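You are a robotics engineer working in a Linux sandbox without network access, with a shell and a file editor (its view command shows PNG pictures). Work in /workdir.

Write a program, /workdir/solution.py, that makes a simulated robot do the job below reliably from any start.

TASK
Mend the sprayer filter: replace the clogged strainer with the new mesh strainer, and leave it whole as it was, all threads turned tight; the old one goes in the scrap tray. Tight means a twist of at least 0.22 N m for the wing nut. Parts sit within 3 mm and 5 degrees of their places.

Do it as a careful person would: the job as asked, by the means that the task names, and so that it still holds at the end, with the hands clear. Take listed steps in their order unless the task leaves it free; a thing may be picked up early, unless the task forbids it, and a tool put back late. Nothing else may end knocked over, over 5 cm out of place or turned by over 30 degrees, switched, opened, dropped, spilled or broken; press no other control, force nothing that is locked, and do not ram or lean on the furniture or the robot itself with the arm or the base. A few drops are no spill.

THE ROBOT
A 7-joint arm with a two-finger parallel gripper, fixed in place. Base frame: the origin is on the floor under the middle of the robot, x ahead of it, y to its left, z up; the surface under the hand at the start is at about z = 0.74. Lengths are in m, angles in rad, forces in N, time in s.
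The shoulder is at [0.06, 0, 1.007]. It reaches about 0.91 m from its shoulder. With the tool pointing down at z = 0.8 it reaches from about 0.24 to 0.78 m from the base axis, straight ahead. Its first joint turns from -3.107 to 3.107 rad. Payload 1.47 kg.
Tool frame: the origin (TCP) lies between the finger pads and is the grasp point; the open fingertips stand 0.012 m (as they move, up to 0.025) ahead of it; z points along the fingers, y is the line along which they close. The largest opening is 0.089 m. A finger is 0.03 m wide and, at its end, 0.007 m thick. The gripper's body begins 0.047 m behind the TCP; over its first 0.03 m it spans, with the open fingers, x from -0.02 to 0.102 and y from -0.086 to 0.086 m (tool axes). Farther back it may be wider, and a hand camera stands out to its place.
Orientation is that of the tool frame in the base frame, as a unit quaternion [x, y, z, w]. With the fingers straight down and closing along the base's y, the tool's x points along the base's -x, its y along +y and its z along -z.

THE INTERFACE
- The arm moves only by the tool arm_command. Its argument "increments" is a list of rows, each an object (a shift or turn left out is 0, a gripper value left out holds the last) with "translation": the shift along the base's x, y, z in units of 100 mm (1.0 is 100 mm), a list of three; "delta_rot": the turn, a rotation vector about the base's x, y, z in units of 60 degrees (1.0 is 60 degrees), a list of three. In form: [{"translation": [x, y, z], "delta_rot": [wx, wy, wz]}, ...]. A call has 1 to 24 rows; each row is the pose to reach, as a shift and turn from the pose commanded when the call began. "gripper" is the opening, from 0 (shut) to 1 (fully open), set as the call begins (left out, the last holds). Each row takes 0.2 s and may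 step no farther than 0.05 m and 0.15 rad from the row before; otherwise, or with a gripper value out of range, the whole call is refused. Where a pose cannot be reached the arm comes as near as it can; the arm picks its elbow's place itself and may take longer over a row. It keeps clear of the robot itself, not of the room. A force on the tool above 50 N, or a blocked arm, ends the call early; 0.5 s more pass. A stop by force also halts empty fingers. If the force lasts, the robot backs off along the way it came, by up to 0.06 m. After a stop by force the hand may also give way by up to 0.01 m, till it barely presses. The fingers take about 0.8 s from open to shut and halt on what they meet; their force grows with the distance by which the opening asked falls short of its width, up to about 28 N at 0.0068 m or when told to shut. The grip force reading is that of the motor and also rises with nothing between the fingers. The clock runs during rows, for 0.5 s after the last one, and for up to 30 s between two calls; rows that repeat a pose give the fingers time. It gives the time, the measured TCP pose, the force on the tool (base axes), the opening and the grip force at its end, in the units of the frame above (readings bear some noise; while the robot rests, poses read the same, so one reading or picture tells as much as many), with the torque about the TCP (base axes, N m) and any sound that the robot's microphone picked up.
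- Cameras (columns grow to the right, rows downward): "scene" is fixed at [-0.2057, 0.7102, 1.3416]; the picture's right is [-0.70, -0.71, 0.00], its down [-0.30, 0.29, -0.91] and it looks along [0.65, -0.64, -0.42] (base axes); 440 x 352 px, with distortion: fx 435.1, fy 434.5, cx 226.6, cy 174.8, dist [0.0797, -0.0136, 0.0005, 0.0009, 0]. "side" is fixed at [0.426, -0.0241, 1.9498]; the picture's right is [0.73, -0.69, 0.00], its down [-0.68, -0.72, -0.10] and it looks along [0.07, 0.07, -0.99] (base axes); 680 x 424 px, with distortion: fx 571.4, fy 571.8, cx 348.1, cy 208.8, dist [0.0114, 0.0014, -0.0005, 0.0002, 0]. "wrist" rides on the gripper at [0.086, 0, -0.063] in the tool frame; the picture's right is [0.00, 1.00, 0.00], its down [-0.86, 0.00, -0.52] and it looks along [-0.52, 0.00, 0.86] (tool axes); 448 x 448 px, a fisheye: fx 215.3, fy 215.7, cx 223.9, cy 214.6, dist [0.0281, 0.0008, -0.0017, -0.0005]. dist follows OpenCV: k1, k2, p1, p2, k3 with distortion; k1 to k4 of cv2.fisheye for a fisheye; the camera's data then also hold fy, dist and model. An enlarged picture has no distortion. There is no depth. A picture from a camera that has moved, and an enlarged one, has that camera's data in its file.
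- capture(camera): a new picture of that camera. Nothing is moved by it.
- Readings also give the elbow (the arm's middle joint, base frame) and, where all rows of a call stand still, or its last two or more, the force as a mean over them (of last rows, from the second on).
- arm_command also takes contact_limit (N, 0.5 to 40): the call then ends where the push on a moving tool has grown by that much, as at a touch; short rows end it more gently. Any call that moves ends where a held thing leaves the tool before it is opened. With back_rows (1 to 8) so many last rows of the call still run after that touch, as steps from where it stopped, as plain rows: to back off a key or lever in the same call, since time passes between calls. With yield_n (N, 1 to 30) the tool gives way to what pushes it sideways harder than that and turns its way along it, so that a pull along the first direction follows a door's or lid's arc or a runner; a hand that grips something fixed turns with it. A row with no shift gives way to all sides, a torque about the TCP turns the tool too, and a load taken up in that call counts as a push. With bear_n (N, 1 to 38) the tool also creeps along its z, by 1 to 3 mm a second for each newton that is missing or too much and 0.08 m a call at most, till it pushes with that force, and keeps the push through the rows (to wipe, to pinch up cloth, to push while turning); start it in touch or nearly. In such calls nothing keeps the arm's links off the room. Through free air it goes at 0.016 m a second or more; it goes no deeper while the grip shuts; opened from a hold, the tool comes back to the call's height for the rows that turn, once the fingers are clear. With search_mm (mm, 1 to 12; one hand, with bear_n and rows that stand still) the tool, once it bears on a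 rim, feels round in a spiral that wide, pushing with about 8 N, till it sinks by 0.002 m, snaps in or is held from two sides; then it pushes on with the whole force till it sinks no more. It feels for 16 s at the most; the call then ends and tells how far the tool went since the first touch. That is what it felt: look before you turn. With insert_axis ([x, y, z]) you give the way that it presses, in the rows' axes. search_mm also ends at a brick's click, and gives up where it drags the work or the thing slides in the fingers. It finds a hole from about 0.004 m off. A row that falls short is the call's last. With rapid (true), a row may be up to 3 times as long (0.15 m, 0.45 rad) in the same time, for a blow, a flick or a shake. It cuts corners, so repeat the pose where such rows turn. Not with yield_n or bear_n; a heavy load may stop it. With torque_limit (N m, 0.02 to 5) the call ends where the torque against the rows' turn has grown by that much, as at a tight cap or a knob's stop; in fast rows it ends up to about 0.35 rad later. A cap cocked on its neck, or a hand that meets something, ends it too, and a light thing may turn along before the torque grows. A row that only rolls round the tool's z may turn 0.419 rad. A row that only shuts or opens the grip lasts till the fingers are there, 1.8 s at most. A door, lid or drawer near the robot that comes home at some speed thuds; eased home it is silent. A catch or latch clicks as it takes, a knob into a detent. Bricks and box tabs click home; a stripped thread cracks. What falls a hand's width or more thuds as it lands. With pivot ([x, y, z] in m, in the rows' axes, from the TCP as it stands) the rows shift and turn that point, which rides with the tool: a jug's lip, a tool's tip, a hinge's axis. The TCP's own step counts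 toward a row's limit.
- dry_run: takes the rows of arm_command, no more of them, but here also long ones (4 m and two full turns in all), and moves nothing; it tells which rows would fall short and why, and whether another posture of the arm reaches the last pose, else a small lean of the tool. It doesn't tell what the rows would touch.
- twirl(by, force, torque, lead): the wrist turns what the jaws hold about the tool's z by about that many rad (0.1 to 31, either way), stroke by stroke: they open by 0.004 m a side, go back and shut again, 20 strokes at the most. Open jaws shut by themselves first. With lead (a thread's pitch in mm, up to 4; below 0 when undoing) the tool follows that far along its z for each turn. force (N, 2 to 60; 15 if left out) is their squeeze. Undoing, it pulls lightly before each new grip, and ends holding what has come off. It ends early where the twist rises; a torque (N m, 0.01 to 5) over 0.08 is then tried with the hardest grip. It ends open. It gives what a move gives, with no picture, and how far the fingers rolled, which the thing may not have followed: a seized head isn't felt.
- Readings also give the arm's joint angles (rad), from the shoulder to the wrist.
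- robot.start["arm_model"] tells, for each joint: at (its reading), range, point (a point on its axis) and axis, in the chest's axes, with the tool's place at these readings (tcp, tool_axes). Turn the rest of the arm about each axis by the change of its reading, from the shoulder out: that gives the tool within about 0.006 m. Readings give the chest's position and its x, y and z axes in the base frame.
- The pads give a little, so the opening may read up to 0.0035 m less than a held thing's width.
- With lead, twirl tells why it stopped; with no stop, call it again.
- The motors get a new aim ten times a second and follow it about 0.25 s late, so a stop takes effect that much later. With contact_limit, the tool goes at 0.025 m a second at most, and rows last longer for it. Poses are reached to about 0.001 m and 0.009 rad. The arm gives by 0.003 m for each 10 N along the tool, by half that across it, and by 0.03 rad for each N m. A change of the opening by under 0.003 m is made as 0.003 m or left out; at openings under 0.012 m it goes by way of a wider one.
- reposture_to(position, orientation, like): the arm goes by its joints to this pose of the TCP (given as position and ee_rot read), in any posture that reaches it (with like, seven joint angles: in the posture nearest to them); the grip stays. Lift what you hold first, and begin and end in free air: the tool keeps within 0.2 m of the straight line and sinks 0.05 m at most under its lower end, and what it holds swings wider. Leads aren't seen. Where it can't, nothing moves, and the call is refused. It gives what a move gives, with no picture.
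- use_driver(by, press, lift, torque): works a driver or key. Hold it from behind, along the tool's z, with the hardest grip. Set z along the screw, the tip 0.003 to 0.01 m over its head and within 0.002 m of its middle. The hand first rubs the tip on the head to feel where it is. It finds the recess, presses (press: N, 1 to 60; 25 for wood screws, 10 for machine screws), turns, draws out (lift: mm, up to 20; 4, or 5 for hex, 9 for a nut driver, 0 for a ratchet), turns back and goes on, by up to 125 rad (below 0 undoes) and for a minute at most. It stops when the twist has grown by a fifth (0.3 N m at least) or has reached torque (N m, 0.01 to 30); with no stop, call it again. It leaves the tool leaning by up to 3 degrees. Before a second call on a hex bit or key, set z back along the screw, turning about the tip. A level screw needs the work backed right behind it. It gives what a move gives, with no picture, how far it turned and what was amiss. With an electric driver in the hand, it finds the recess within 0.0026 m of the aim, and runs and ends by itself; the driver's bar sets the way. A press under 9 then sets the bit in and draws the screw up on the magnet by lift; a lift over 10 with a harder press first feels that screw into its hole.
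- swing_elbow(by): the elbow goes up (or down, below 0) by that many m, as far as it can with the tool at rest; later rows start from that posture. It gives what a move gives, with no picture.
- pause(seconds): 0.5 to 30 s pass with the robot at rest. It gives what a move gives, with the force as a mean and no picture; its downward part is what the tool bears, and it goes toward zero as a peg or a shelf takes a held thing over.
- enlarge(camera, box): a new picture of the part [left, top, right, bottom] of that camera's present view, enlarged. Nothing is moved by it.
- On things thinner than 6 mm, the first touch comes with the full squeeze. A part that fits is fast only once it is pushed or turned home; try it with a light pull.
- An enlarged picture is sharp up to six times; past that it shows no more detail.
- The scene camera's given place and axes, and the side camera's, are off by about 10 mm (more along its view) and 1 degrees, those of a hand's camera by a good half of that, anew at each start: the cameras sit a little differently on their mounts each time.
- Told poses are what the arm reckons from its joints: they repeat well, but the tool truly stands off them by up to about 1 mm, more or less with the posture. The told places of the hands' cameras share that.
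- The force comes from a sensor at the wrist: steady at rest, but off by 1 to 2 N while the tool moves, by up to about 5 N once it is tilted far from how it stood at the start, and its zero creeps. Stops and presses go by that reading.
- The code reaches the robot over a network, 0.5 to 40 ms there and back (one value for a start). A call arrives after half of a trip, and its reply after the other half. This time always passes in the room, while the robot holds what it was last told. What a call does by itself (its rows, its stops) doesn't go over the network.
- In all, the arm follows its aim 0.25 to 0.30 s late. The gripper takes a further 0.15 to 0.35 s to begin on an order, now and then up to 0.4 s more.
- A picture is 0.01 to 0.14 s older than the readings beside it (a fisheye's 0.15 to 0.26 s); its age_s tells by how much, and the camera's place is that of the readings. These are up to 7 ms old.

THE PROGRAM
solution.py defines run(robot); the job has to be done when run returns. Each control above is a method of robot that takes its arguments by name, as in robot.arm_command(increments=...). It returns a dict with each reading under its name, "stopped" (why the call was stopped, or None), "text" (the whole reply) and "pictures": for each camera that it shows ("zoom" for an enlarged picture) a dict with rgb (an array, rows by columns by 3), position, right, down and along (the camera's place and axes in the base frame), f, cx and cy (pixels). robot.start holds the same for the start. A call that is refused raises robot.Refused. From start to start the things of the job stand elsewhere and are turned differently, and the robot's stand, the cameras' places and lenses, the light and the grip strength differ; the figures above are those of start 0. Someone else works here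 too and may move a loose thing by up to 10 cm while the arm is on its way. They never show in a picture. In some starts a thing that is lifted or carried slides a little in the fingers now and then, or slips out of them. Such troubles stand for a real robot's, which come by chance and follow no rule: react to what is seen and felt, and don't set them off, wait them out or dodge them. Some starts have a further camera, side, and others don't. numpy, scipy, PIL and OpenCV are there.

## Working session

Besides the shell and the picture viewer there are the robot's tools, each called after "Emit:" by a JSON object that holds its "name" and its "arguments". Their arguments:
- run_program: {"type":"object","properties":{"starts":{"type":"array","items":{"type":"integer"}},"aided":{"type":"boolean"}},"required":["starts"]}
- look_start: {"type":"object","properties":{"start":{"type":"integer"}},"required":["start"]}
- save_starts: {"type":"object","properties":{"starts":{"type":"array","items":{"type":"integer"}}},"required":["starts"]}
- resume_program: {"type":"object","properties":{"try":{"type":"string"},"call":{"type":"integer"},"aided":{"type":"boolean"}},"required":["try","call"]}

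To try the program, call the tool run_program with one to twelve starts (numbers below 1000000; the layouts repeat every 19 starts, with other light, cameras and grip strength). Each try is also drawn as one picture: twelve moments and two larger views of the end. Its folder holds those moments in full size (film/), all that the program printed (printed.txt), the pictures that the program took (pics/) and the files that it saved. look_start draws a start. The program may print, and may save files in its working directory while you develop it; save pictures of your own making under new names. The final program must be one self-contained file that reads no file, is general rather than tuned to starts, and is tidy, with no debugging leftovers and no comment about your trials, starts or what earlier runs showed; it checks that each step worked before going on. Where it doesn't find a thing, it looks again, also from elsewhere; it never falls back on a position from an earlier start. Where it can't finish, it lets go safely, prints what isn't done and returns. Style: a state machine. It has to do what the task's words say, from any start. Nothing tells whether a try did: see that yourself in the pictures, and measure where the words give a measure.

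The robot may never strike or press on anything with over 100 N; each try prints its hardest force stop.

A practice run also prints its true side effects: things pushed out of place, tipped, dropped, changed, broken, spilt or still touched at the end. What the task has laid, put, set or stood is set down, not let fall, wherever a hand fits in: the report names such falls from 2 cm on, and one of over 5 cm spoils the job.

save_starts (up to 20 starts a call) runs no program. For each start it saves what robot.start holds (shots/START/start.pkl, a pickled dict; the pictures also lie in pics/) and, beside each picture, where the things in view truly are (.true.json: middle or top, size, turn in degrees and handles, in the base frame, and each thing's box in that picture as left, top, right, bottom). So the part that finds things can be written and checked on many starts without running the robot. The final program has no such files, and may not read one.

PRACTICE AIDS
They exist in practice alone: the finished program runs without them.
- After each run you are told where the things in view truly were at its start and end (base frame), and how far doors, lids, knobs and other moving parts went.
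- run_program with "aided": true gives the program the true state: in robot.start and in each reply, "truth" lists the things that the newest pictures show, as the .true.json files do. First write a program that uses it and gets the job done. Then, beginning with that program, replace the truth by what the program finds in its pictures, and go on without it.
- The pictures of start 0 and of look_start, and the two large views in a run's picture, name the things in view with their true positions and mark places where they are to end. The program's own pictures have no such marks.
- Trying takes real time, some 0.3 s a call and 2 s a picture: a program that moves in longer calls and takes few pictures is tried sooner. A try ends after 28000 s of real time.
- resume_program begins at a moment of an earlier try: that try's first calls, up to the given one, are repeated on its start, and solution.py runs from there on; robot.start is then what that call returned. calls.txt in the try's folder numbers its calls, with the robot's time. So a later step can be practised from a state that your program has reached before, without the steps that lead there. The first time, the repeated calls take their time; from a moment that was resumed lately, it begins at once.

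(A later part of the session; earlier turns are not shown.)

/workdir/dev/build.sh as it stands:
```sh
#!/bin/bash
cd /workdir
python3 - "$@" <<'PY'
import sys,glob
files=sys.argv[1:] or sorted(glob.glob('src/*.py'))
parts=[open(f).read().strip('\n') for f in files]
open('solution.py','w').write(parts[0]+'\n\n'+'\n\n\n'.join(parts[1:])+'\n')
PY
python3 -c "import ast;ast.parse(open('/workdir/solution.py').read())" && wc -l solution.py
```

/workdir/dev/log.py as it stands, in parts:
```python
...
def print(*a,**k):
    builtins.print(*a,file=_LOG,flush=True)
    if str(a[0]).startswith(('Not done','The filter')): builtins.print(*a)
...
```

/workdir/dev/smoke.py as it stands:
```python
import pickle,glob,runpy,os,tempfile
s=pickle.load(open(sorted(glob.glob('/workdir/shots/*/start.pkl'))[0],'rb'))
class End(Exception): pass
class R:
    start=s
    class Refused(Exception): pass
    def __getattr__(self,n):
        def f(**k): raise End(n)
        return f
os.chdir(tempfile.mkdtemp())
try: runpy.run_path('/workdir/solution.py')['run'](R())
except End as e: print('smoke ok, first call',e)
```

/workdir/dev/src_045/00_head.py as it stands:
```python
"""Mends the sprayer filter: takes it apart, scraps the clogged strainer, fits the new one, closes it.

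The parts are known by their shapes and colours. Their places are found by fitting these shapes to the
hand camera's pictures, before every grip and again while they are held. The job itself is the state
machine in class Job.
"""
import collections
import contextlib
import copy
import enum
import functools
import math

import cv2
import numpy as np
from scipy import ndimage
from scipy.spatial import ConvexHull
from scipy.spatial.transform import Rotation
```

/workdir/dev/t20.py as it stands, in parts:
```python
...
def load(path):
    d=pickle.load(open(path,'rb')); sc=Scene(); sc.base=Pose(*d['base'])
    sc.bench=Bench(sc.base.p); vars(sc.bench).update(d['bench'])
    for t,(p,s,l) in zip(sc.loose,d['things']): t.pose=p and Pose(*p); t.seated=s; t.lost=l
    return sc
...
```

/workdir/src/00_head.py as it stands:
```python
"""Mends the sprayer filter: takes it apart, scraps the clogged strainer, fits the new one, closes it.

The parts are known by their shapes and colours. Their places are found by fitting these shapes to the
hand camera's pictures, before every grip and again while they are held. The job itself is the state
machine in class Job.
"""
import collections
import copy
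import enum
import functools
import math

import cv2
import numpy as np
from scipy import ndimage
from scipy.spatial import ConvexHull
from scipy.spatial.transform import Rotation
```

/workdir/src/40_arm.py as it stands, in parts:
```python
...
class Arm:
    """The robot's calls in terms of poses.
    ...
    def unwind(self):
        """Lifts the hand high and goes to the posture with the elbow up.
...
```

Emit:
{"name": "save_starts", "arguments": {"starts": [5040,5041,5042,5043,5044,5045,5046,5047,5048,5049,5050,5051,5052,5053,5054,5055,5056,5057,5058,5059]}}

```text
shots/5040: start.pkl, pics/000_scene.true.json, pics/000_wrist.true.json, pics/000_side.true.json
shots/5041: start.pkl, pics/000_scene.true.json, pics/000_wrist.true.json, pics/000_side.true.json
shots/5042: start.pkl, pics/000_scene.true.json, pics/000_wrist.true.json, pics/000_side.true.json
shots/5043: start.pkl, pics/000_scene.true.json, pics/000_wrist.true.json, pics/000_side.true.json
shots/5044: start.pkl, pics/000_scene.true.json, pics/000_wrist.true.json, pics/000_side.true.json
shots/5045: start.pkl, pics/000_scene.true.json, pics/000_wrist.true.json, pics/000_side.true.json
shots/5046: start.pkl, pics/000_scene.true.json, pics/000_wrist.true.json, pics/000_side.true.json
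shots/5047: start.pkl, pics/000_scene.true.json, pics/000_wrist.true.json, pics/000_side.true.json
shots/5048: start.pkl, pics/000_scene.true.json, pics/000_wrist.true.json, pics/000_side.true.json
shots/5049: start.pkl, pics/000_scene.true.json, pics/000_wrist.true.json, pics/000_side.true.json
shots/5050: start.pkl, pics/000_scene.true.json, pics/000_wrist.true.json, pics/000_side.true.json
shots/5051: start.pkl, pics/000_scene.true.json, pics/000_wrist.true.json, pics/000_side.true.json
shots/5052: start.pkl, pics/000_scene.true.json, pics/000_wrist.true.json, pics/000_side.true.json
shots/5053: start.pkl, pics/000_scene.true.json, pics/000_wrist.true.json, pics/000_side.true.json
shots/5054: start.pkl, pics/000_scene.true.json, pics/000_wrist.true.json, pics/000_side.true.json
shots/5055: start.pkl, pics/000_scene.true.json, pics/000_wrist.true.json, pics/000_side.true.json
shots/5056: start.pkl, pics/000_scene.true.json, pics/000_wrist.true.json, pics/000_side.true.json
shots/5057: start.pkl, pics/000_scene.true.json, pics/000_wrist.true.json, pics/000_side.true.json
shots/5058: start.pkl, pics/000_scene.true.json, pics/000_wrist.true.json, pics/000_side.true.json
shots/5059: start.pkl, pics/000_scene.true.json, pics/000_wrist.true.json, pics/000_side.true.json
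```

Emit:
{"name": "save_starts", "arguments": {"starts": [5060,5061,5062,5063,5064,5065,5066,5067,5068,5069,5070,5071,5072,5073,5074,5075,5076,5077,5078,5079]}}

```text
shots/5060: start.pkl, pics/000_scene.true.json, pics/000_wrist.true.json, pics/000_side.true.json
shots/5061: start.pkl, pics/000_scene.true.json, pics/000_wrist.true.json, pics/000_side.true.json
shots/5062: start.pkl, pics/000_scene.true.json, pics/000_wrist.true.json, pics/000_side.true.json
shots/5063: start.pkl, pics/000_scene.true.json, pics/000_wrist.true.json, pics/000_side.true.json
shots/5064: start.pkl, pics/000_scene.true.json, pics/000_wrist.true.json, pics/000_side.true.json
shots/5065: start.pkl, pics/000_scene.true.json, pics/000_wrist.true.json, pics/000_side.true.json
shots/5066: start.pkl, pics/000_scene.true.json, pics/000_wrist.true.json, pics/000_side.true.json
shots/5067: start.pkl, pics/000_scene.true.json, pics/000_wrist.true.json, pics/000_side.true.json
shots/5068: start.pkl, pics/000_scene.true.json, pics/000_wrist.true.json, pics/000_side.true.json
shots/5069: start.pkl, pics/000_scene.true.json, pics/000_wrist.true.json, pics/000_side.true.json
shots/5070: start.pkl, pics/000_scene.true.json, pics/000_wrist.true.json, pics/000_side.true.json
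shots/5071: start.pkl, pics/000_scene.true.json, pics/000_wrist.true.json, pics/000_side.true.json
shots/5072: start.pkl, pics/000_scene.true.json, pics/000_wrist.true.json, pics/000_side.true.json
shots/5073: start.pkl, pics/000_scene.true.json, pics/000_wrist.true.json, pics/000_side.true.json
shots/5074: start.pkl, pics/000_scene.true.json, pics/000_wrist.true.json, pics/000_side.true.json
shots/5075: start.pkl, pics/000_scene.true.json, pics/000_wrist.true.json, pics/000_side.true.json
shots/5076: start.pkl, pics/000_scene.true.json, pics/000_wrist.true.json, pics/000_side.true.json
shots/5077: start.pkl, pics/000_scene.true.json, pics/000_wrist.true.json, pics/000_side.true.json
shots/5078: start.pkl, pics/000_scene.true.json, pics/000_wrist.true.json, pics/000_side.true.json
shots/5079: start.pkl, pics/000_scene.true.json, pics/000_wrist.true.json, pics/000_side.true.json
```

```bash
cd /workdir; python3 - <<'E'
import pickle,glob,numpy as np
rows=[]
for f in glob.glob('shots/*/start.pkl'):
    s=int(f.split('/')[1]); d=pickle.load(open(f,'rb'))
    rows.append((d['joint angles'][1],s,d['position'],d['joint angles']))
for l,s,p,j in sorted(rows)[:16]: print(s,np.round(p,3),np.round(j,2))
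P=np.array([r[2] for r in rows]); print(len(rows),P.min(0),P.max(0), 'radius',np.hypot(P[:,0]-0.06,P[:,1]).min(),np.hypot(P[:,0]-0.06,P[:,1]).max())
E
```

```text
5014 [0.32  0.018 1.186] [-1.44 -1.02  0.56  1.89  0.56  2.12  2.34]
5073 [0.32  0.012 1.215] [-1.45 -0.94  0.56  1.77  0.54  2.16  2.36]
5049 [ 0.317 -0.047  1.206] [-1.52 -0.89  0.55  1.82  0.48  2.08  2.24]
5068 [ 0.319 -0.037  1.214] [-1.5  -0.88  0.55  1.79  0.48  2.1   2.27]
5005 [ 0.391 -0.008  1.135] [-1.38 -0.85  0.75  1.95  0.56  1.83  2.48]
5063 [ 0.417 -0.057  1.107] [-1.56 -0.82  0.86  1.97  0.6   1.75  2.37]
5065 [ 0.388 -0.054  1.117] [-1.43 -0.82  0.75  2.02  0.53  1.76  2.39]
5052 [ 0.361 -0.011  1.196] [-1.4  -0.82  0.65  1.79  0.51  2.    2.45]
5057 [ 0.39  -0.035  1.153] [-1.41 -0.78  0.74  1.89  0.52  1.84  2.45]
5012 [ 0.371 -0.113  1.157] [-1.65 -0.77  0.73  1.88  0.51  1.85  2.22]
5015 [ 0.38  -0.094  1.117] [-1.47 -0.77  0.73  2.02  0.49  1.72  2.32]
5053 [ 0.373 -0.119  1.11 ] [-1.5  -0.74  0.72  2.05  0.46  1.68  2.27]
5059 [ 0.386 -0.065  1.16 ] [-1.44 -0.73  0.72  1.87  0.47  1.83  2.41]
5000 [ 0.377 -0.105  1.133] [-1.48 -0.72  0.71  1.97  0.46  1.74  2.32]
5062 [0.301 0.11  1.166] [ 1.09 -0.72 -0.36  2.01 -0.24  1.8  -2.38]
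5047 [0.39  0.036 1.129] [ 1.22 -0.71 -0.69  1.99 -0.44  1.72 -2.55]
99 [-0.1099 -0.2446  1.1069] [0.4783 0.4625 1.2162] radius 0.2604629148266601 0.49830846872193535
```

Emit:
{"name": "run_program", "arguments": {"starts": [3005,5014,5073,5049,5068,5005,5063,5062], "aided": true}}

```text
start 3005: the program ran to its end; ended at 79 s after 66 calls; force stops 0; side effects: none; picture: runs/054_start3005/film.png
truly, at the start (base frame, m): mesh strainer middle [0.531, -0.033, 0.778], turned 118.0 degrees; filter housing middle [0.52, 0.12, 0.84], turned -90.0 degrees; clamp bar middle [0.52, 0.12, 0.9], turned -90.0 degrees; wing nut middle [0.52, 0.168, 0.919], turned -90.0 degrees; wing nut middle [0.52, 0.072, 0.919], turned -90.0 degrees; scrap tray top [0.554, 0.404, 0.744], turned -50.0 degrees
truly, at the end (base frame, m): mesh strainer middle [0.531, -0.033, 0.778], turned 118.0 degrees; filter housing middle [0.52, 0.12, 0.84], turned -90.0 degrees; clamp bar middle [0.52, 0.12, 0.9], turned -90.0 degrees; wing nut middle [0.52, 0.168, 0.919], turned -90.0 degrees; wing nut middle [0.52, 0.072, 0.919], turned -90.0 degrees; scrap tray top [0.554, 0.404, 0.744], turned -50.0 degrees; peg block middle [0.51, -0.15, 0.758], turned -82.0 degrees; scrap tray middle [0.554, 0.404, 0.76], turned -50.0 degrees; leaflet middle [0.757, -0.171, 0.873], turned -75.0 degrees
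unwind 1 [-1.466, -0.998, 0.56, 1.871, 0.552, 2.119, 2.314]
unwind 2 [0.545, 0.009, 0.166, 1.354, -0.005, 1.778, 0.0]
base [0.5195 0.1191 0.7398] new [ 0.531 -0.033  0.777] surveys 2

start 5014: the program ran to its end; ended at 61 s after 41 calls; force stops 0; side effects: none; picture: runs/054_start5014/film.png
truly, at the start (base frame, m): mesh strainer middle [0.55, -0.117, 0.778], turned -140.0 degrees; filter housing middle [0.47, 0.02, 0.84], turned -90.0 degrees; clamp bar middle [0.47, 0.02, 0.9], turned -90.0 degrees; wing nut middle [0.47, 0.068, 0.919], turned -90.0 degrees; wing nut middle [0.47, -0.028, 0.919], turned -90.0 degrees; scrap tray top [0.565, 0.264, 0.744], turned -74.0 degrees
truly, at the end (base frame, m): mesh strainer middle [0.55, -0.117, 0.778], turned -140.0 degrees; filter housing middle [0.47, 0.02, 0.84], turned -90.0 degrees; clamp bar middle [0.47, 0.02, 0.9], turned -90.0 degrees; wing nut middle [0.47, 0.068, 0.919], turned -90.0 degrees; wing nut middle [0.47, -0.028, 0.919], turned -90.0 degrees; scrap tray top [0.565, 0.264, 0.744], turned -74.0 degrees; scrap tray middle [0.565, 0.264, 0.76], turned -74.0 degrees; peg block middle [0.46, -0.25, 0.758], turned -82.0 degrees
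unwind 1 [-0.059, 0.009, 0.129, 1.353, 0.0, 1.778, -0.002]
base [0.4695 0.0203 0.74  ] new [ 0.55  -0.117  0.777] surveys 1

start 5073: the program ran to its end; ended at 62 s after 41 calls; force stops 0; side effects: none; picture: runs/054_start5073/film.png
truly, at the start (base frame, m): mesh strainer middle [0.397, -0.067, 0.778], turned -146.0 degrees; filter housing middle [0.52, 0.07, 0.84], turned -90.0 degrees; clamp bar middle [0.52, 0.07, 0.9], turned -90.0 degrees; wing nut middle [0.52, 0.118, 0.919], turned -90.0 degrees; wing nut middle [0.52, 0.022, 0.919], turned -90.0 degrees; scrap tray top [0.455, 0.378, 0.744], turned -85.0 degrees
truly, at the end (base frame, m): mesh strainer middle [0.397, -0.067, 0.778], turned -146.0 degrees; filter housing middle [0.52, 0.07, 0.84], turned -90.0 degrees; clamp bar middle [0.52, 0.07, 0.9], turned -90.0 degrees; wing nut middle [0.52, 0.118, 0.919], turned -90.0 degrees; wing nut middle [0.52, 0.022, 0.919], turned -90.0 degrees; scrap tray top [0.455, 0.378, 0.744], turned -85.0 degrees; peg block middle [0.401, -0.124, 0.758], turned -56.0 degrees; scrap tray middle [0.455, 0.378, 0.76], turned -85.0 degrees; leaflet middle [0.696, -0.242, 0.873], turned -82.0 degrees
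unwind 1 [-0.054, 0.007, 0.103, 1.354, -0.002, 1.777, 0.0]
base [0.5201 0.0698 0.7403] new [ 0.397 -0.067  0.778] surveys 1

start 5049: the program ran to its end; ended at 64 s after 42 calls; force stops 0; side effects: none; picture: runs/054_start5049/film.png
truly, at the start (base frame, m): mesh strainer middle [0.439, -0.17, 0.778], turned -153.0 degrees; filter housing middle [0.52, 0.07, 0.84], turned -90.0 degrees; clamp bar middle [0.52, 0.07, 0.9], turned -90.0 degrees; wing nut middle [0.52, 0.118, 0.919], turned -90.0 degrees; wing nut middle [0.52, 0.022, 0.919], turned -90.0 degrees; scrap tray top [0.612, 0.338, 0.744], turned -68.0 degrees
truly, at the end (base frame, m): mesh strainer middle [0.439, -0.17, 0.778], turned -153.0 degrees; filter housing middle [0.52, 0.07, 0.84], turned -90.0 degrees; clamp bar middle [0.52, 0.07, 0.9], turned -90.0 degrees; wing nut middle [0.52, 0.118, 0.919], turned -90.0 degrees; wing nut middle [0.52, 0.022, 0.919], turned -90.0 degrees; scrap tray top [0.612, 0.338, 0.744], turned -68.0 degrees; peg block middle [0.51, -0.2, 0.758], turned -82.0 degrees; scrap tray middle [0.612, 0.338, 0.76], turned -68.0 degrees; leaflet middle [0.77, -0.207, 0.873], turned -109.0 degrees
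unwind 1 [-0.26, 0.01, 0.082, 1.351, -0.002, 1.782, 0.002]
base [0.52   0.0694 0.7404] new [ 0.439 -0.17   0.778] surveys 1

start 5068: the program ran to its end; ended at 61 s after 42 calls; force stops 0; side effects: none; picture: runs/054_start5068/film.png
truly, at the start (base frame, m): mesh strainer middle [0.439, -0.17, 0.778], turned -153.0 degrees; filter housing middle [0.52, 0.07, 0.84], turned -90.0 degrees; clamp bar middle [0.52, 0.07, 0.9], turned -90.0 degrees; wing nut middle [0.52, 0.118, 0.919], turned -90.0 degrees; wing nut middle [0.52, 0.022, 0.919], turned -90.0 degrees; scrap tray top [0.612, 0.338, 0.744], turned -68.0 degrees
truly, at the end (base frame, m): mesh strainer middle [0.439, -0.17, 0.778], turned -153.0 degrees; filter housing middle [0.52, 0.07, 0.84], turned -90.0 degrees; clamp bar middle [0.52, 0.07, 0.9], turned -90.0 degrees; wing nut middle [0.52, 0.118, 0.919], turned -90.0 degrees; wing nut middle [0.52, 0.022, 0.919], turned -90.0 degrees; scrap tray top [0.612, 0.338, 0.744], turned -68.0 degrees; peg block middle [0.51, -0.2, 0.758], turned -82.0 degrees; scrap tray middle [0.612, 0.338, 0.76], turned -68.0 degrees; leaflet middle [0.77, -0.207, 0.873], turned -109.0 degrees
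unwind 1 [-0.265, 0.012, 0.126, 1.346, -0.003, 1.785, 0.002]
base [0.52   0.0699 0.7399] new [ 0.439 -0.17   0.777] surveys 1

start 5005: the program ran to its end; ended at 61 s after 41 calls; force stops 0; side effects: none; picture: runs/054_start5005/film.png
truly, at the start (base frame, m): mesh strainer middle [0.459, -0.068, 0.778], turned 145.0 degrees; filter housing middle [0.52, 0.07, 0.84], turned -90.0 degrees; clamp bar middle [0.52, 0.07, 0.9], turned -90.0 degrees; wing nut middle [0.52, 0.118, 0.919], turned -90.0 degrees; wing nut middle [0.52, 0.022, 0.919], turned -90.0 degrees; scrap tray top [0.628, 0.371, 0.744], turned -107.0 degrees; peg block middle [0.51, -0.2, 0.758], turned -82.0 degrees
truly, at the end (base frame, m): mesh strainer middle [0.459, -0.068, 0.778], turned 145.0 degrees; filter housing middle [0.52, 0.07, 0.84], turned -90.0 degrees; clamp bar middle [0.52, 0.07, 0.9], turned -90.0 degrees; wing nut middle [0.52, 0.118, 0.919], turned -90.0 degrees; wing nut middle [0.52, 0.022, 0.919], turned -90.0 degrees; scrap tray top [0.628, 0.371, 0.744], turned -107.0 degrees; peg block middle [0.51, -0.2, 0.758], turned -82.0 degrees; scrap tray middle [0.628, 0.371, 0.76], turned -107.0 degrees; leaflet middle [0.747, -0.277, 0.873], turned -95.0 degrees
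unwind 1 [-0.133, 0.01, 0.106, 1.351, 0.0, 1.782, -0.003]
base [0.5199 0.0693 0.7401] new [ 0.459 -0.068  0.777] surveys 1

start 5063: the program ran to its end; ended at 62 s after 42 calls; force stops 0; side effects: none; picture: runs/054_start5063/film.png
truly, at the start (base frame, m): mesh strainer middle [0.653, 0.039, 0.778], turned -179.0 degrees; filter housing middle [0.57, 0.07, 0.84], turned -90.0 degrees; clamp bar middle [0.57, 0.07, 0.9], turned -90.0 degrees; wing nut middle [0.57, 0.118, 0.919], turned -90.0 degrees; wing nut middle [0.57, 0.022, 0.919], turned -90.0 degrees; scrap tray top [0.483, 0.307, 0.744], turned -67.0 degrees; peg block middle [0.56, -0.2, 0.758], turned -82.0 degrees
truly, at the end (base frame, m): mesh strainer middle [0.653, 0.039, 0.778], turned -179.0 degrees; filter housing middle [0.57, 0.07, 0.84], turned -90.0 degrees; clamp bar middle [0.57, 0.07, 0.9], turned -90.0 degrees; wing nut middle [0.57, 0.118, 0.919], turned -90.0 degrees; wing nut middle [0.57, 0.022, 0.919], turned -90.0 degrees; scrap tray top [0.483, 0.307, 0.744], turned -67.0 degrees; scrap tray middle [0.483, 0.307, 0.76], turned -67.0 degrees; peg block middle [0.56, -0.2, 0.758], turned -82.0 degrees; leaflet middle [0.823, -0.275, 0.873], turned -102.0 degrees
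unwind 1 [-0.279, 0.009, 0.12, 1.351, 0.0, 1.78, -0.002]
base [0.5698 0.0697 0.74  ] new [0.652 0.038 0.777] surveys 1

start 5062: the program ran to its end; ended at 65 s after 42 calls; force stops 0; side effects: none; picture: runs/054_start5062/film.png
truly, at the start (base frame, m): mesh strainer middle [0.459, -0.068, 0.778], turned 145.0 degrees; filter housing middle [0.52, 0.07, 0.84], turned -90.0 degrees; clamp bar middle [0.52, 0.07, 0.9], turned -90.0 degrees; wing nut middle [0.52, 0.118, 0.919], turned -90.0 degrees; wing nut middle [0.52, 0.022, 0.919], turned -90.0 degrees; scrap tray top [0.628, 0.371, 0.744], turned -107.0 degrees
truly, at the end (base frame, m): mesh strainer middle [0.459, -0.068, 0.778], turned 145.0 degrees; filter housing middle [0.52, 0.07, 0.84], turned -90.0 degrees; clamp bar middle [0.52, 0.07, 0.9], turned -90.0 degrees; wing nut middle [0.52, 0.118, 0.919], turned -90.0 degrees; wing nut middle [0.52, 0.022, 0.919], turned -90.0 degrees; scrap tray top [0.628, 0.371, 0.744], turned -107.0 degrees; peg block middle [0.51, -0.2, 0.758], turned -82.0 degrees; scrap tray middle [0.628, 0.371, 0.76], turned -107.0 degrees; leaflet middle [0.747, -0.277, 0.873], turned -95.0 degrees
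unwind 1 [0.565, 0.012, -0.141, 1.346, 0.005, 1.787, -0.003]
unwind 2 [0.159, 0.016, -0.628, 1.346, 0.01, 1.787, -0.003]
base [0.5199 0.0701 0.7396] new [ 0.459 -0.068  0.777] surveys 1
```

```bash
cd /workdir; for d in runs/054_*; do echo $d $(head -6 $d/calls.txt | awk '{print $4}'); done; dev/build.sh; python3 dev/smoke.py; awk 'length>120' solution.py | wc -l; grep -c "_skip_first\|_Spy" solution.py; cp solution.py dev/final_055.py; cp -r src dev/src_055; md5sum solution.py
```

```text
runs/054_start3005 pause capture arm_command pause capture arm_command
runs/054_start5005 pause capture reposture_to arm_command pause capture
runs/054_start5014 pause capture reposture_to arm_command pause capture
runs/054_start5049 pause capture reposture_to arm_command arm_command pause
runs/054_start5062 pause capture reposture_to arm_command pause capture
runs/054_start5063 pause capture reposture_to arm_command arm_command pause
runs/054_start5068 pause capture reposture_to arm_command arm_command pause
runs/054_start5073 pause capture reposture_to arm_command pause capture
2116 solution.py
smoke ok, first call pause
0
0
d6af07e456f50f25cbd6fa66c1f0dd5b  solution.py
```

Emit:
{"name": "run_program", "arguments": {"starts": [3005,3012,3013,3014,3015,3016,3017,3018,3019,3020,3021,3022], "aided": false}}

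```text
start 3005: the program ran to its end; ended at 948 s after 577 calls; force stops 0; side effects: none; picture: runs/055_start3005/film.png
truly, at the start (base frame, m): mesh strainer middle [0.531, -0.033, 0.778], turned 118.0 degrees; filter housing middle [0.52, 0.12, 0.84], turned -90.0 degrees; clamp bar middle [0.52, 0.12, 0.9], turned -90.0 degrees; wing nut middle [0.52, 0.168, 0.919], turned -90.0 degrees; wing nut middle [0.52, 0.072, 0.919], turned -90.0 degrees; scrap tray top [0.554, 0.404, 0.744], turned -50.0 degrees
truly, at the end (base frame, m): mesh strainer middle [0.52, 0.119, 0.832], turned -17.0 degrees; filter housing middle [0.52, 0.12, 0.84], turned -90.0 degrees; clamp bar middle [0.521, 0.119, 0.9], turned -90.0 degrees; wing nut middle [0.52, 0.168, 0.919], turned -43.0 degrees; wing nut middle [0.52, 0.072, 0.919], turned 140.0 degrees; clogged strainer middle [0.555, 0.404, 0.782], turned -146.0 degrees; scrap tray top [0.554, 0.404, 0.744], turned -50.0 degrees; scrap tray middle [0.554, 0.404, 0.76], turned -50.0 degrees
The filter is mended.

start 3012: the program ran to its end; ended at 1000 s after 603 calls; force stops 0; side effects: none; picture: runs/055_start3012/film.png
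truly, at the start (base frame, m): mesh strainer middle [0.589, 0.367, 0.778], turned 90.0 degrees; filter housing middle [0.46, 0.488, 0.84], turned -45.0 degrees; clamp bar middle [0.46, 0.488, 0.9], turned -45.0 degrees; wing nut middle [0.426, 0.522, 0.919], turned -45.0 degrees; wing nut middle [0.493, 0.454, 0.919], turned -45.0 degrees; scrap tray top [0.261, 0.6, 0.744], turned -67.0 degrees
truly, at the end (base frame, m): mesh strainer middle [0.46, 0.488, 0.832], turned 45.0 degrees; filter housing middle [0.459, 0.488, 0.84], turned -45.0 degrees; clamp bar middle [0.459, 0.488, 0.9], turned -45.0 degrees; wing nut middle [0.426, 0.522, 0.919], turned -39.0 degrees; wing nut middle [0.493, 0.454, 0.919], turned -57.0 degrees; clogged strainer middle [0.26, 0.599, 0.782], turned -120.0 degrees; scrap tray top [0.261, 0.6, 0.744], turned -67.0 degrees; scrap tray middle [0.261, 0.6, 0.76], turned -67.0 degrees
The filter is mended.

start 3013: the program ran to its end; ended at 971 s after 594 calls; force stops 0; side effects: none; picture: runs/055_start3013/film.png
truly, at the start (base frame, m): mesh strainer middle [0.481, 0.007, 0.778], turned 179.0 degrees; filter housing middle [0.47, 0.17, 0.84], turned -90.0 degrees; clamp bar middle [0.47, 0.17, 0.9], turned -90.0 degrees; wing nut middle [0.47, 0.218, 0.919], turned -90.0 degrees; wing nut middle [0.47, 0.122, 0.919], turned -90.0 degrees; scrap tray top [0.433, 0.499, 0.744], turned -114.0 degrees; peg block middle [0.46, -0.1, 0.758], turned -82.0 degrees
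truly, at the end (base frame, m): mesh strainer middle [0.47, 0.17, 0.832], turned 89.0 degrees; filter housing middle [0.47, 0.169, 0.84], turned -90.0 degrees; clamp bar middle [0.47, 0.169, 0.9], turned -90.0 degrees; wing nut middle [0.47, 0.218, 0.919], turned -100.0 degrees; wing nut middle [0.47, 0.122, 0.919], turned -87.0 degrees; clogged strainer middle [0.433, 0.499, 0.782], turned -120.0 degrees; scrap tray top [0.433, 0.499, 0.744], turned -114.0 degrees; scrap tray middle [0.433, 0.499, 0.76], turned -114.0 degrees
The filter is mended.

start 3014: the program ran to its end; ended at 1003 s after 604 calls; force stops 0; side effects: none; picture: runs/055_start3014/film.png
truly, at the start (base frame, m): mesh strainer middle [0.659, 0.175, 0.778], turned 136.0 degrees; filter housing middle [0.389, 0.417, 0.84], turned -45.0 degrees; clamp bar middle [0.389, 0.417, 0.9], turned -45.0 degrees; wing nut middle [0.355, 0.451, 0.919], turned -45.0 degrees; wing nut middle [0.423, 0.383, 0.919], turned -45.0 degrees; scrap tray top [0.15, 0.557, 0.744], turned -11.0 degrees; scrap tray middle [0.15, 0.557, 0.76], turned -11.0 degrees
truly, at the end (base frame, m): mesh strainer middle [0.389, 0.417, 0.832], turned 113.0 degrees; filter housing middle [0.388, 0.418, 0.84], turned -45.0 degrees; clamp bar middle [0.389, 0.417, 0.9], turned -45.0 degrees; wing nut middle [0.355, 0.451, 0.919], turned 138.0 degrees; wing nut middle [0.423, 0.383, 0.919], turned 127.0 degrees; clogged strainer middle [0.151, 0.556, 0.782], turned -96.0 degrees; scrap tray top [0.15, 0.557, 0.744], turned -11.0 degrees; scrap tray middle [0.15, 0.557, 0.76], turned -11.0 degrees
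The filter is mended.

start 3015: the program ran to its end; ended at 976 s after 599 calls; force stops 0; side effects: none; picture: runs/055_start3015/film.png
truly, at the start (base frame, m): mesh strainer middle [0.367, 0.39, 0.778], turned 10.0 degrees; filter housing middle [0.354, 0.523, 0.84], turned -45.0 degrees; clamp bar middle [0.354, 0.523, 0.9], turned -45.0 degrees; wing nut middle [0.32, 0.557, 0.919], turned -45.0 degrees; wing nut middle [0.387, 0.489, 0.919], turned -45.0 degrees; scrap tray top [0.121, 0.612, 0.744], turned -18.0 degrees
truly, at the end (base frame, m): mesh strainer middle [0.353, 0.524, 0.832], turned -34.0 degrees; filter housing middle [0.354, 0.524, 0.84], turned -45.0 degrees; clamp bar middle [0.354, 0.523, 0.9], turned -45.0 degrees; wing nut middle [0.32, 0.557, 0.919], turned -74.0 degrees; wing nut middle [0.387, 0.489, 0.919], turned -57.0 degrees; clogged strainer middle [0.12, 0.613, 0.782], turned -75.0 degrees; scrap tray top [0.121, 0.612, 0.744], turned -18.0 degrees; scrap tray middle [0.121, 0.612, 0.76], turned -18.0 degrees
The filter is mended.

start 3016: the program ran to its end; ended at 971 s after 585 calls; force stops 0; side effects: none; picture: runs/055_start3016/film.png
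truly, at the start (base frame, m): mesh strainer middle [0.439, -0.17, 0.778], turned -153.0 degrees; filter housing middle [0.52, 0.07, 0.84], turned -90.0 degrees; clamp bar middle [0.52, 0.07, 0.9], turned -90.0 degrees; wing nut middle [0.52, 0.118, 0.919], turned -90.0 degrees; wing nut middle [0.52, 0.022, 0.919], turned -90.0 degrees; scrap tray top [0.612, 0.338, 0.744], turned -68.0 degrees
truly, at the end (base frame, m): mesh strainer middle [0.52, 0.07, 0.832], turned 117.0 degrees; filter housing middle [0.52, 0.07, 0.84], turned -90.0 degrees; clamp bar middle [0.52, 0.07, 0.9], turned -90.0 degrees; wing nut middle [0.52, 0.118, 0.919], turned -91.0 degrees; wing nut middle [0.52, 0.022, 0.919], turned -100.0 degrees; clogged strainer middle [0.612, 0.338, 0.782], turned -150.0 degrees; scrap tray top [0.612, 0.338, 0.744], turned -68.0 degrees; scrap tray middle [0.612, 0.338, 0.76], turned -68.0 degrees
The filter is mended.

start 3017: the program ran to its end; ended at 992 s after 592 calls; force stops 0; side effects: none; picture: runs/055_start3017/film.png
truly, at the start (base frame, m): mesh strainer middle [0.441, -0.128, 0.778], turned 132.0 degrees; filter housing middle [0.52, 0.12, 0.84], turned -90.0 degrees; clamp bar middle [0.52, 0.12, 0.9], turned -90.0 degrees; wing nut middle [0.52, 0.168, 0.919], turned -90.0 degrees; wing nut middle [0.52, 0.072, 0.919], turned -90.0 degrees; scrap tray top [0.521, 0.439, 0.744], turned -91.0 degrees
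truly, at the end (base frame, m): mesh strainer middle [0.52, 0.119, 0.832], turned 42.0 degrees; filter housing middle [0.52, 0.119, 0.84], turned -87.0 degrees; clamp bar middle [0.52, 0.119, 0.9], turned -90.0 degrees; wing nut middle [0.52, 0.168, 0.919], turned -94.0 degrees; wing nut middle [0.52, 0.072, 0.919], turned -98.0 degrees; clogged strainer middle [0.522, 0.439, 0.782], turned -150.0 degrees; scrap tray top [0.521, 0.439, 0.744], turned -91.0 degrees; scrap tray middle [0.521, 0.439, 0.76], turned -91.0 degrees
The filter is mended.

start 3018: the program ran to its end; ended at 973 s after 588 calls; force stops 0; side effects: none; picture: runs/055_start3018/film.png
truly, at the start (base frame, m): mesh strainer middle [0.573, 0.311, 0.778], turned 68.0 degrees; filter housing middle [0.318, 0.559, 0.84], turned -45.0 degrees; clamp bar middle [0.318, 0.559, 0.9], turned -45.0 degrees; wing nut middle [0.284, 0.593, 0.919], turned -45.0 degrees; wing nut middle [0.352, 0.525, 0.919], turned -45.0 degrees; scrap tray top [0.092, 0.766, 0.744], turned -56.0 degrees; peg block middle [0.502, 0.361, 0.758], turned -37.0 degrees
truly, at the end (base frame, m): mesh strainer middle [0.318, 0.558, 0.832], turned 24.0 degrees; filter housing middle [0.318, 0.56, 0.84], turned -45.0 degrees; clamp bar middle [0.318, 0.559, 0.9], turned -45.0 degrees; wing nut middle [0.284, 0.593, 0.919], turned 126.0 degrees; wing nut middle [0.352, 0.525, 0.919], turned -43.0 degrees; clogged strainer middle [0.101, 0.708, 0.782], turned -89.0 degrees; scrap tray top [0.092, 0.766, 0.744], turned -56.0 degrees; scrap tray middle [0.092, 0.766, 0.76], turned -56.0 degrees
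The filter is mended.

start 3019: the program ran to its end; ended at 979 s after 584 calls; force stops 0; side effects: none; picture: runs/055_start3019/film.png
truly, at the start (base frame, m): mesh strainer middle [0.55, -0.117, 0.778], turned -140.0 degrees; filter housing middle [0.47, 0.02, 0.84], turned -90.0 degrees; clamp bar middle [0.47, 0.02, 0.9], turned -90.0 degrees; wing nut middle [0.47, 0.068, 0.919], turned -90.0 degrees; wing nut middle [0.47, -0.028, 0.919], turned -90.0 degrees; scrap tray top [0.565, 0.264, 0.744], turned -74.0 degrees
truly, at the end (base frame, m): mesh strainer middle [0.47, 0.02, 0.832], turned -165.0 degrees; filter housing middle [0.471, 0.021, 0.84], turned -90.0 degrees; clamp bar middle [0.471, 0.02, 0.9], turned -90.0 degrees; wing nut middle [0.47, 0.068, 0.919], turned -88.0 degrees; wing nut middle [0.47, -0.028, 0.919], turned 74.0 degrees; clogged strainer middle [0.564, 0.263, 0.782], turned -150.0 degrees; scrap tray top [0.565, 0.264, 0.744], turned -74.0 degrees; scrap tray middle [0.565, 0.264, 0.76], turned -74.0 degrees
The filter is mended.

start 3020: the program ran to its end; ended at 1028 s after 602 calls; force stops 0; side effects: none; picture: runs/055_start3020/film.png
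truly, at the start (base frame, m): mesh strainer middle [0.562, -0.143, 0.778], turned 7.0 degrees; filter housing middle [0.52, 0.02, 0.84], turned -90.0 degrees; clamp bar middle [0.52, 0.02, 0.9], turned -90.0 degrees; wing nut middle [0.52, 0.068, 0.919], turned -90.0 degrees; wing nut middle [0.52, -0.028, 0.919], turned -90.0 degrees; scrap tray top [0.507, 0.348, 0.744], turned -105.0 degrees; peg block middle [0.51, -0.25, 0.758], turned -82.0 degrees
truly, at the end (base frame, m): mesh strainer middle [0.519, 0.02, 0.832], turned -150.0 degrees; filter housing middle [0.52, 0.02, 0.84], turned -90.0 degrees; clamp bar middle [0.52, 0.019, 0.9], turned -90.0 degrees; wing nut middle [0.52, 0.068, 0.919], turned -87.0 degrees; wing nut middle [0.52, -0.028, 0.919], turned 78.0 degrees; clogged strainer middle [0.507, 0.348, 0.782], turned -150.0 degrees; scrap tray top [0.507, 0.348, 0.744], turned -105.0 degrees; scrap tray middle [0.507, 0.348, 0.76], turned -105.0 degrees
The filter is mended.

start 3021: the program ran to its end; ended at 958 s after 575 calls; force stops 0; side effects: none; picture: runs/055_start3021/film.png
truly, at the start (base frame, m): mesh strainer middle [0.397, -0.067, 0.778], turned -146.0 degrees; filter housing middle [0.52, 0.07, 0.84], turned -90.0 degrees; clamp bar middle [0.52, 0.07, 0.9], turned -90.0 degrees; wing nut middle [0.52, 0.118, 0.919], turned -90.0 degrees; wing nut middle [0.52, 0.022, 0.919], turned -90.0 degrees; scrap tray top [0.455, 0.378, 0.744], turned -85.0 degrees
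truly, at the end (base frame, m): mesh strainer middle [0.519, 0.069, 0.832], turned 124.0 degrees; filter housing middle [0.519, 0.07, 0.84], turned -90.0 degrees; clamp bar middle [0.52, 0.069, 0.9], turned -90.0 degrees; wing nut middle [0.52, 0.118, 0.919], turned -89.0 degrees; wing nut middle [0.52, 0.022, 0.919], turned -102.0 degrees; clogged strainer middle [0.454, 0.379, 0.782], turned -150.0 degrees; scrap tray top [0.455, 0.378, 0.744], turned -85.0 degrees; scrap tray middle [0.455, 0.378, 0.76], turned -85.0 degrees
The filter is mended.

start 3022: the program ran to its end; ended at 991 s after 585 calls; force stops 0; side effects: none; picture: runs/055_start3022/film.png
truly, at the start (base frame, m): mesh strainer middle [0.547, 0.327, 0.778], turned 123.0 degrees; filter housing middle [0.46, 0.488, 0.84], turned -45.0 degrees; clamp bar middle [0.46, 0.488, 0.9], turned -45.0 degrees; wing nut middle [0.426, 0.522, 0.919], turned -45.0 degrees; wing nut middle [0.493, 0.454, 0.919], turned -45.0 degrees; scrap tray top [0.208, 0.623, 0.744], turned -80.0 degrees
truly, at the end (base frame, m): mesh strainer middle [0.46, 0.488, 0.832], turned 78.0 degrees; filter housing middle [0.46, 0.488, 0.84], turned -45.0 degrees; clamp bar middle [0.46, 0.488, 0.9], turned -45.0 degrees; wing nut middle [0.426, 0.522, 0.919], turned -46.0 degrees; wing nut middle [0.493, 0.454, 0.919], turned 128.0 degrees; clogged strainer middle [0.208, 0.622, 0.782], turned -89.0 degrees; scrap tray top [0.208, 0.623, 0.744], turned -80.0 degrees; scrap tray middle [0.208, 0.623, 0.76], turned -80.0 degrees
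The filter is mended.
```

```bash
cd /workdir; md5sum solution.py dev/final_055.py; python3 - <<'E'
import glob
for d in sorted(glob.glob('runs/055_*')):
    L=[l.split() for l in open(d+'/calls.txt') if l.strip()]
    names=[l[3] for l in L]
    caps=[i for i,n in enumerate(names) if n=='capture' and i>45]
    groups=[i for k,i in enumerate(caps) if k==0 or i-caps[k-1]>8]
    print(d[-4:], 'opening:',names[:5], 'searches:',[(i+1,names[max(0,i-6):i]) for i in groups])
E
ls runs/055_start3018/film | tr '\n' ' '; python3 - <<'E'
import cv2,glob,numpy as np
ims=[]
for d in sorted(glob.glob('/workdir/runs/055_*')):
    im=cv2.imread(d+'/film.png'); h,w=im.shape[:2]
    c=cv2.resize(im[600:,60:580],(400,308)); cv2.putText(c,d[-4:],(5,20),0,0.7,(0,255,255),2); ims.append(c)
cv2.imwrite('/workdir/dev/ends055.png',np.vstack([np.hstack(ims[k:k+4]) for k in range(0,12,4)]))
E
```

```text
d6af07e456f50f25cbd6fa66c1f0dd5b  solution.py
d6af07e456f50f25cbd6fa66c1f0dd5b  dev/final_055.py
3005 opening: ['pause', 'capture', 'reposture_to', 'arm_command', 'pause'] searches: []
3012 opening: ['pause', 'capture', 'reposture_to', 'arm_command', 'pause'] searches: [(360, ['arm_command', 'arm_command', 'pause', 'enlarge', 'arm_command', 'pause'])]
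3013 opening: ['pause', 'capture', 'reposture_to', 'arm_command', 'arm_command'] searches: []
3014 opening: ['pause', 'capture', 'reposture_to', 'arm_command', 'pause'] searches: []
3015 opening: ['pause', 'capture', 'reposture_to', 'arm_command', 'pause'] searches: []
3016 opening: ['pause', 'capture', 'reposture_to', 'arm_command', 'pause'] searches: []
3017 opening: ['pause', 'capture', 'reposture_to', 'arm_command', 'pause'] searches: []
3018 opening: ['pause', 'capture', 'reposture_to', 'arm_command', 'arm_command'] searches: []
3019 opening: ['pause', 'capture', 'reposture_to', 'arm_command', 'pause'] searches: []
3020 opening: ['pause', 'capture', 'reposture_to', 'arm_command', 'arm_command'] searches: [(309, ['arm_command', 'pause', 'enlarge', 'arm_command', 'arm_command', 'pause'])]
3021 opening: ['pause', 'capture', 'reposture_to', 'arm_command', 'pause'] searches: []
3022 opening: ['pause', 'capture', 'reposture_to', 'arm_command', 'arm_command'] searches: []
00_0s.png 01_41s.png 02_74s.png 03_115s.png 04_163s.png 05_232s.png 06_327s.png 07_456s.png 08_632s.png 09_739s.png 10_866s.png 11_973s.png 
```

View /workdir/dev/ends055.png

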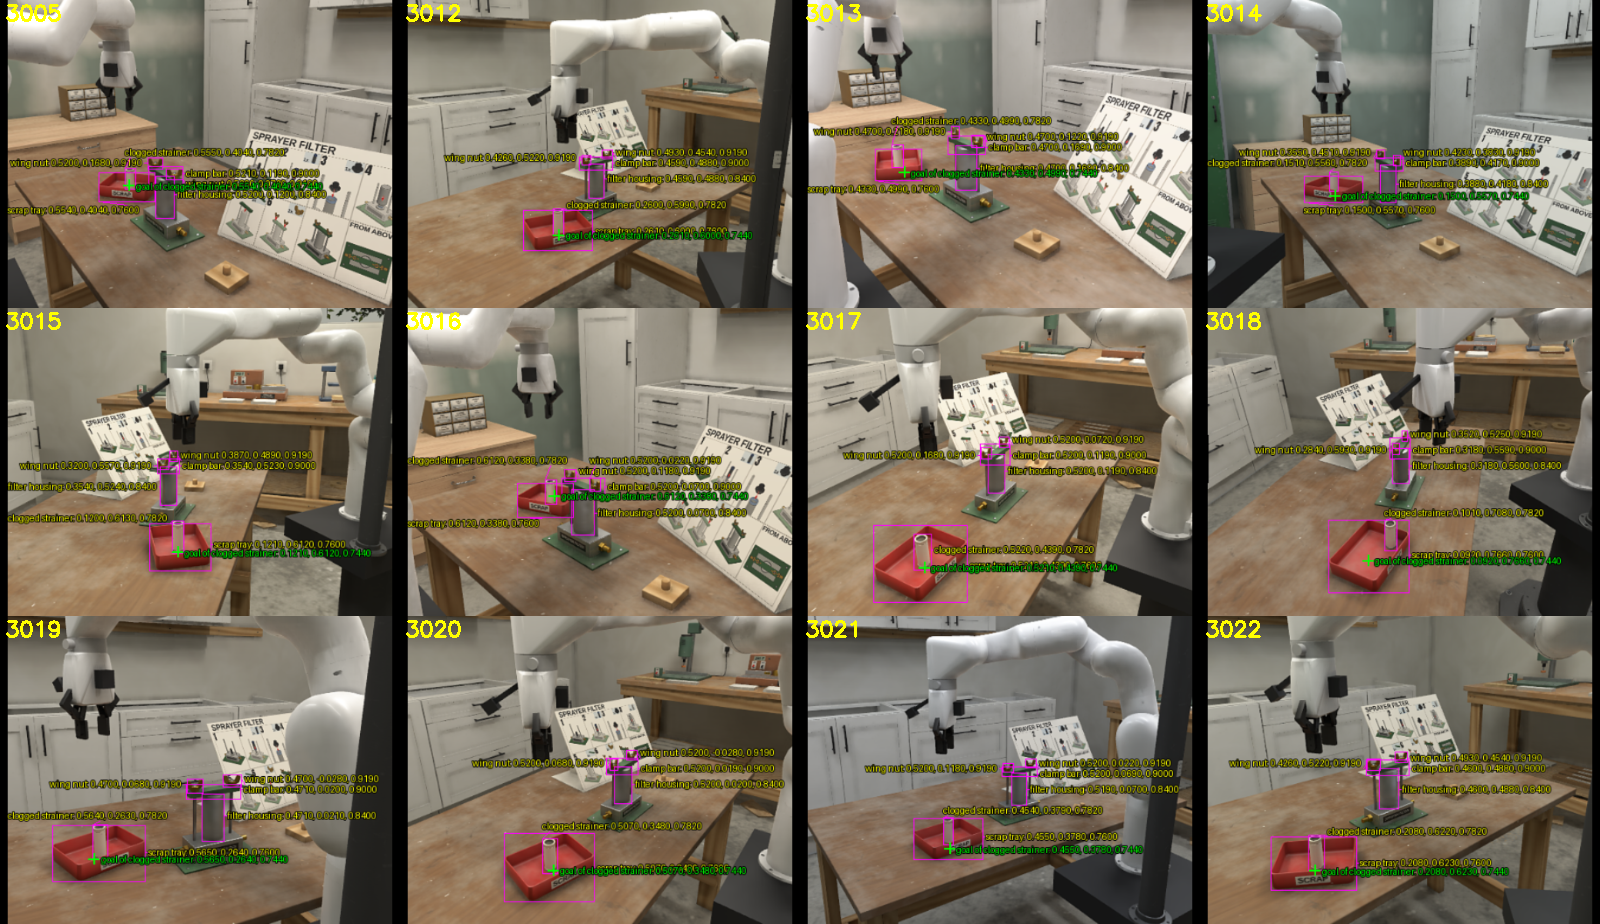

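```bash
cd /workdir; cat > dev/probe.py <<'E'
class _Watch:
    def __init__(self, robot): self.r = robot; self.start = robot.start; self.Refused = robot.Refused
    def __getattr__(self, name):
        def call(**kw):
            try:
                reply = getattr(self.r, name)(**kw)
            except self.Refused as e:
                print(name, "REFUSED", e)
                raise
            print(name, np.round(reply["position"], 3), np.round(reply["joint angles"], 2), reply["stopped"], [k for k in reply if k.startswith("out of")])
            return reply
        return call


def run(robot):
    Arm(_Watch(robot)).unwind()
E
dev/build.sh src/00_head.py src/10_geometry.py src/20_shapes.py src/30_view.py src/40_arm.py dev/probe.py
```

```text
752 solution.py
```

Emit:
{"name": "run_program", "arguments": {"starts": [3005,5014,5073], "aided": true}}

```text
start 3005: the program ran to its end; ended at 5 s after 3 calls; force stops 0; side effects: none; picture: runs/056_start3005/film.png
truly, at the start (base frame, m): mesh strainer middle [0.531, -0.033, 0.778], turned 118.0 degrees; filter housing middle [0.52, 0.12, 0.84], turned -90.0 degrees; clamp bar middle [0.52, 0.12, 0.9], turned -90.0 degrees; wing nut middle [0.52, 0.168, 0.919], turned -90.0 degrees; wing nut middle [0.52, 0.072, 0.919], turned -90.0 degrees; scrap tray top [0.554, 0.404, 0.744], turned -50.0 degrees
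truly, at the end (base frame, m): mesh strainer middle [0.531, -0.033, 0.778], turned 118.0 degrees; filter housing middle [0.52, 0.12, 0.84], turned -90.0 degrees; clamp bar middle [0.52, 0.12, 0.9], turned -90.0 degrees; wing nut middle [0.52, 0.168, 0.919], turned -90.0 degrees; wing nut middle [0.52, 0.072, 0.919], turned -90.0 degrees; scrap tray top [0.554, 0.404, 0.744], turned -50.0 degrees
reposture_to REFUSED it found no way there; nothing moved
arm_command [0.51  0.009 1.201] [-1.78 -0.36  1.42  1.33  0.37  1.85  1.72] None []
reposture_to [0.51 0.01 1.2 ] [-0.18  0.01  0.21  1.35 -0.    1.78  0.  ] None []

start 5014: the program ran to its end; ended at 3 s after 1 calls; force stops 0; side effects: none; picture: runs/056_start5014/film.png
truly, at the start (base frame, m): mesh strainer middle [0.55, -0.117, 0.778], turned -140.0 degrees; filter housing middle [0.47, 0.02, 0.84], turned -90.0 degrees; clamp bar middle [0.47, 0.02, 0.9], turned -90.0 degrees; wing nut middle [0.47, 0.068, 0.919], turned -90.0 degrees; wing nut middle [0.47, -0.028, 0.919], turned -90.0 degrees; scrap tray top [0.565, 0.264, 0.744], turned -74.0 degrees
truly, at the end (base frame, m): mesh strainer middle [0.55, -0.117, 0.778], turned -140.0 degrees; filter housing middle [0.47, 0.02, 0.84], turned -90.0 degrees; clamp bar middle [0.47, 0.02, 0.9], turned -90.0 degrees; wing nut middle [0.47, 0.068, 0.919], turned -90.0 degrees; wing nut middle [0.47, -0.028, 0.919], turned -90.0 degrees; scrap tray top [0.565, 0.264, 0.744], turned -74.0 degrees
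reposture_to [0.509 0.031 1.2  ] [-0.05  0.01  0.12  1.35  0.    1.78 -0.  ] None []

start 5073: the program ran to its end; ended at 3 s after 1 calls; force stops 0; side effects: none; picture: runs/056_start5073/film.png
truly, at the start (base frame, m): mesh strainer middle [0.397, -0.067, 0.778], turned -146.0 degrees; filter housing middle [0.52, 0.07, 0.84], turned -90.0 degrees; clamp bar middle [0.52, 0.07, 0.9], turned -90.0 degrees; wing nut middle [0.52, 0.118, 0.919], turned -90.0 degrees; wing nut middle [0.52, 0.022, 0.919], turned -90.0 degrees; scrap tray top [0.455, 0.378, 0.744], turned -85.0 degrees
truly, at the end (base frame, m): mesh strainer middle [0.397, -0.067, 0.778], turned -146.0 degrees; filter housing middle [0.52, 0.07, 0.84], turned -90.0 degrees; clamp bar middle [0.52, 0.07, 0.9], turned -90.0 degrees; wing nut middle [0.52, 0.118, 0.919], turned -90.0 degrees; wing nut middle [0.52, 0.022, 0.919], turned -90.0 degrees; scrap tray top [0.455, 0.378, 0.744], turned -85.0 degrees
reposture_to [0.51  0.021 1.2  ] [-0.05  0.01  0.1   1.35 -0.    1.78  0.  ] None []
```

```bash
cd /workdir; dev/build.sh; md5sum solution.py dev/final_055.py
```

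```text
2116 solution.py
d6af07e456f50f25cbd6fa66c1f0dd5b  solution.py
d6af07e456f50f25cbd6fa66c1f0dd5b  dev/final_055.py
```

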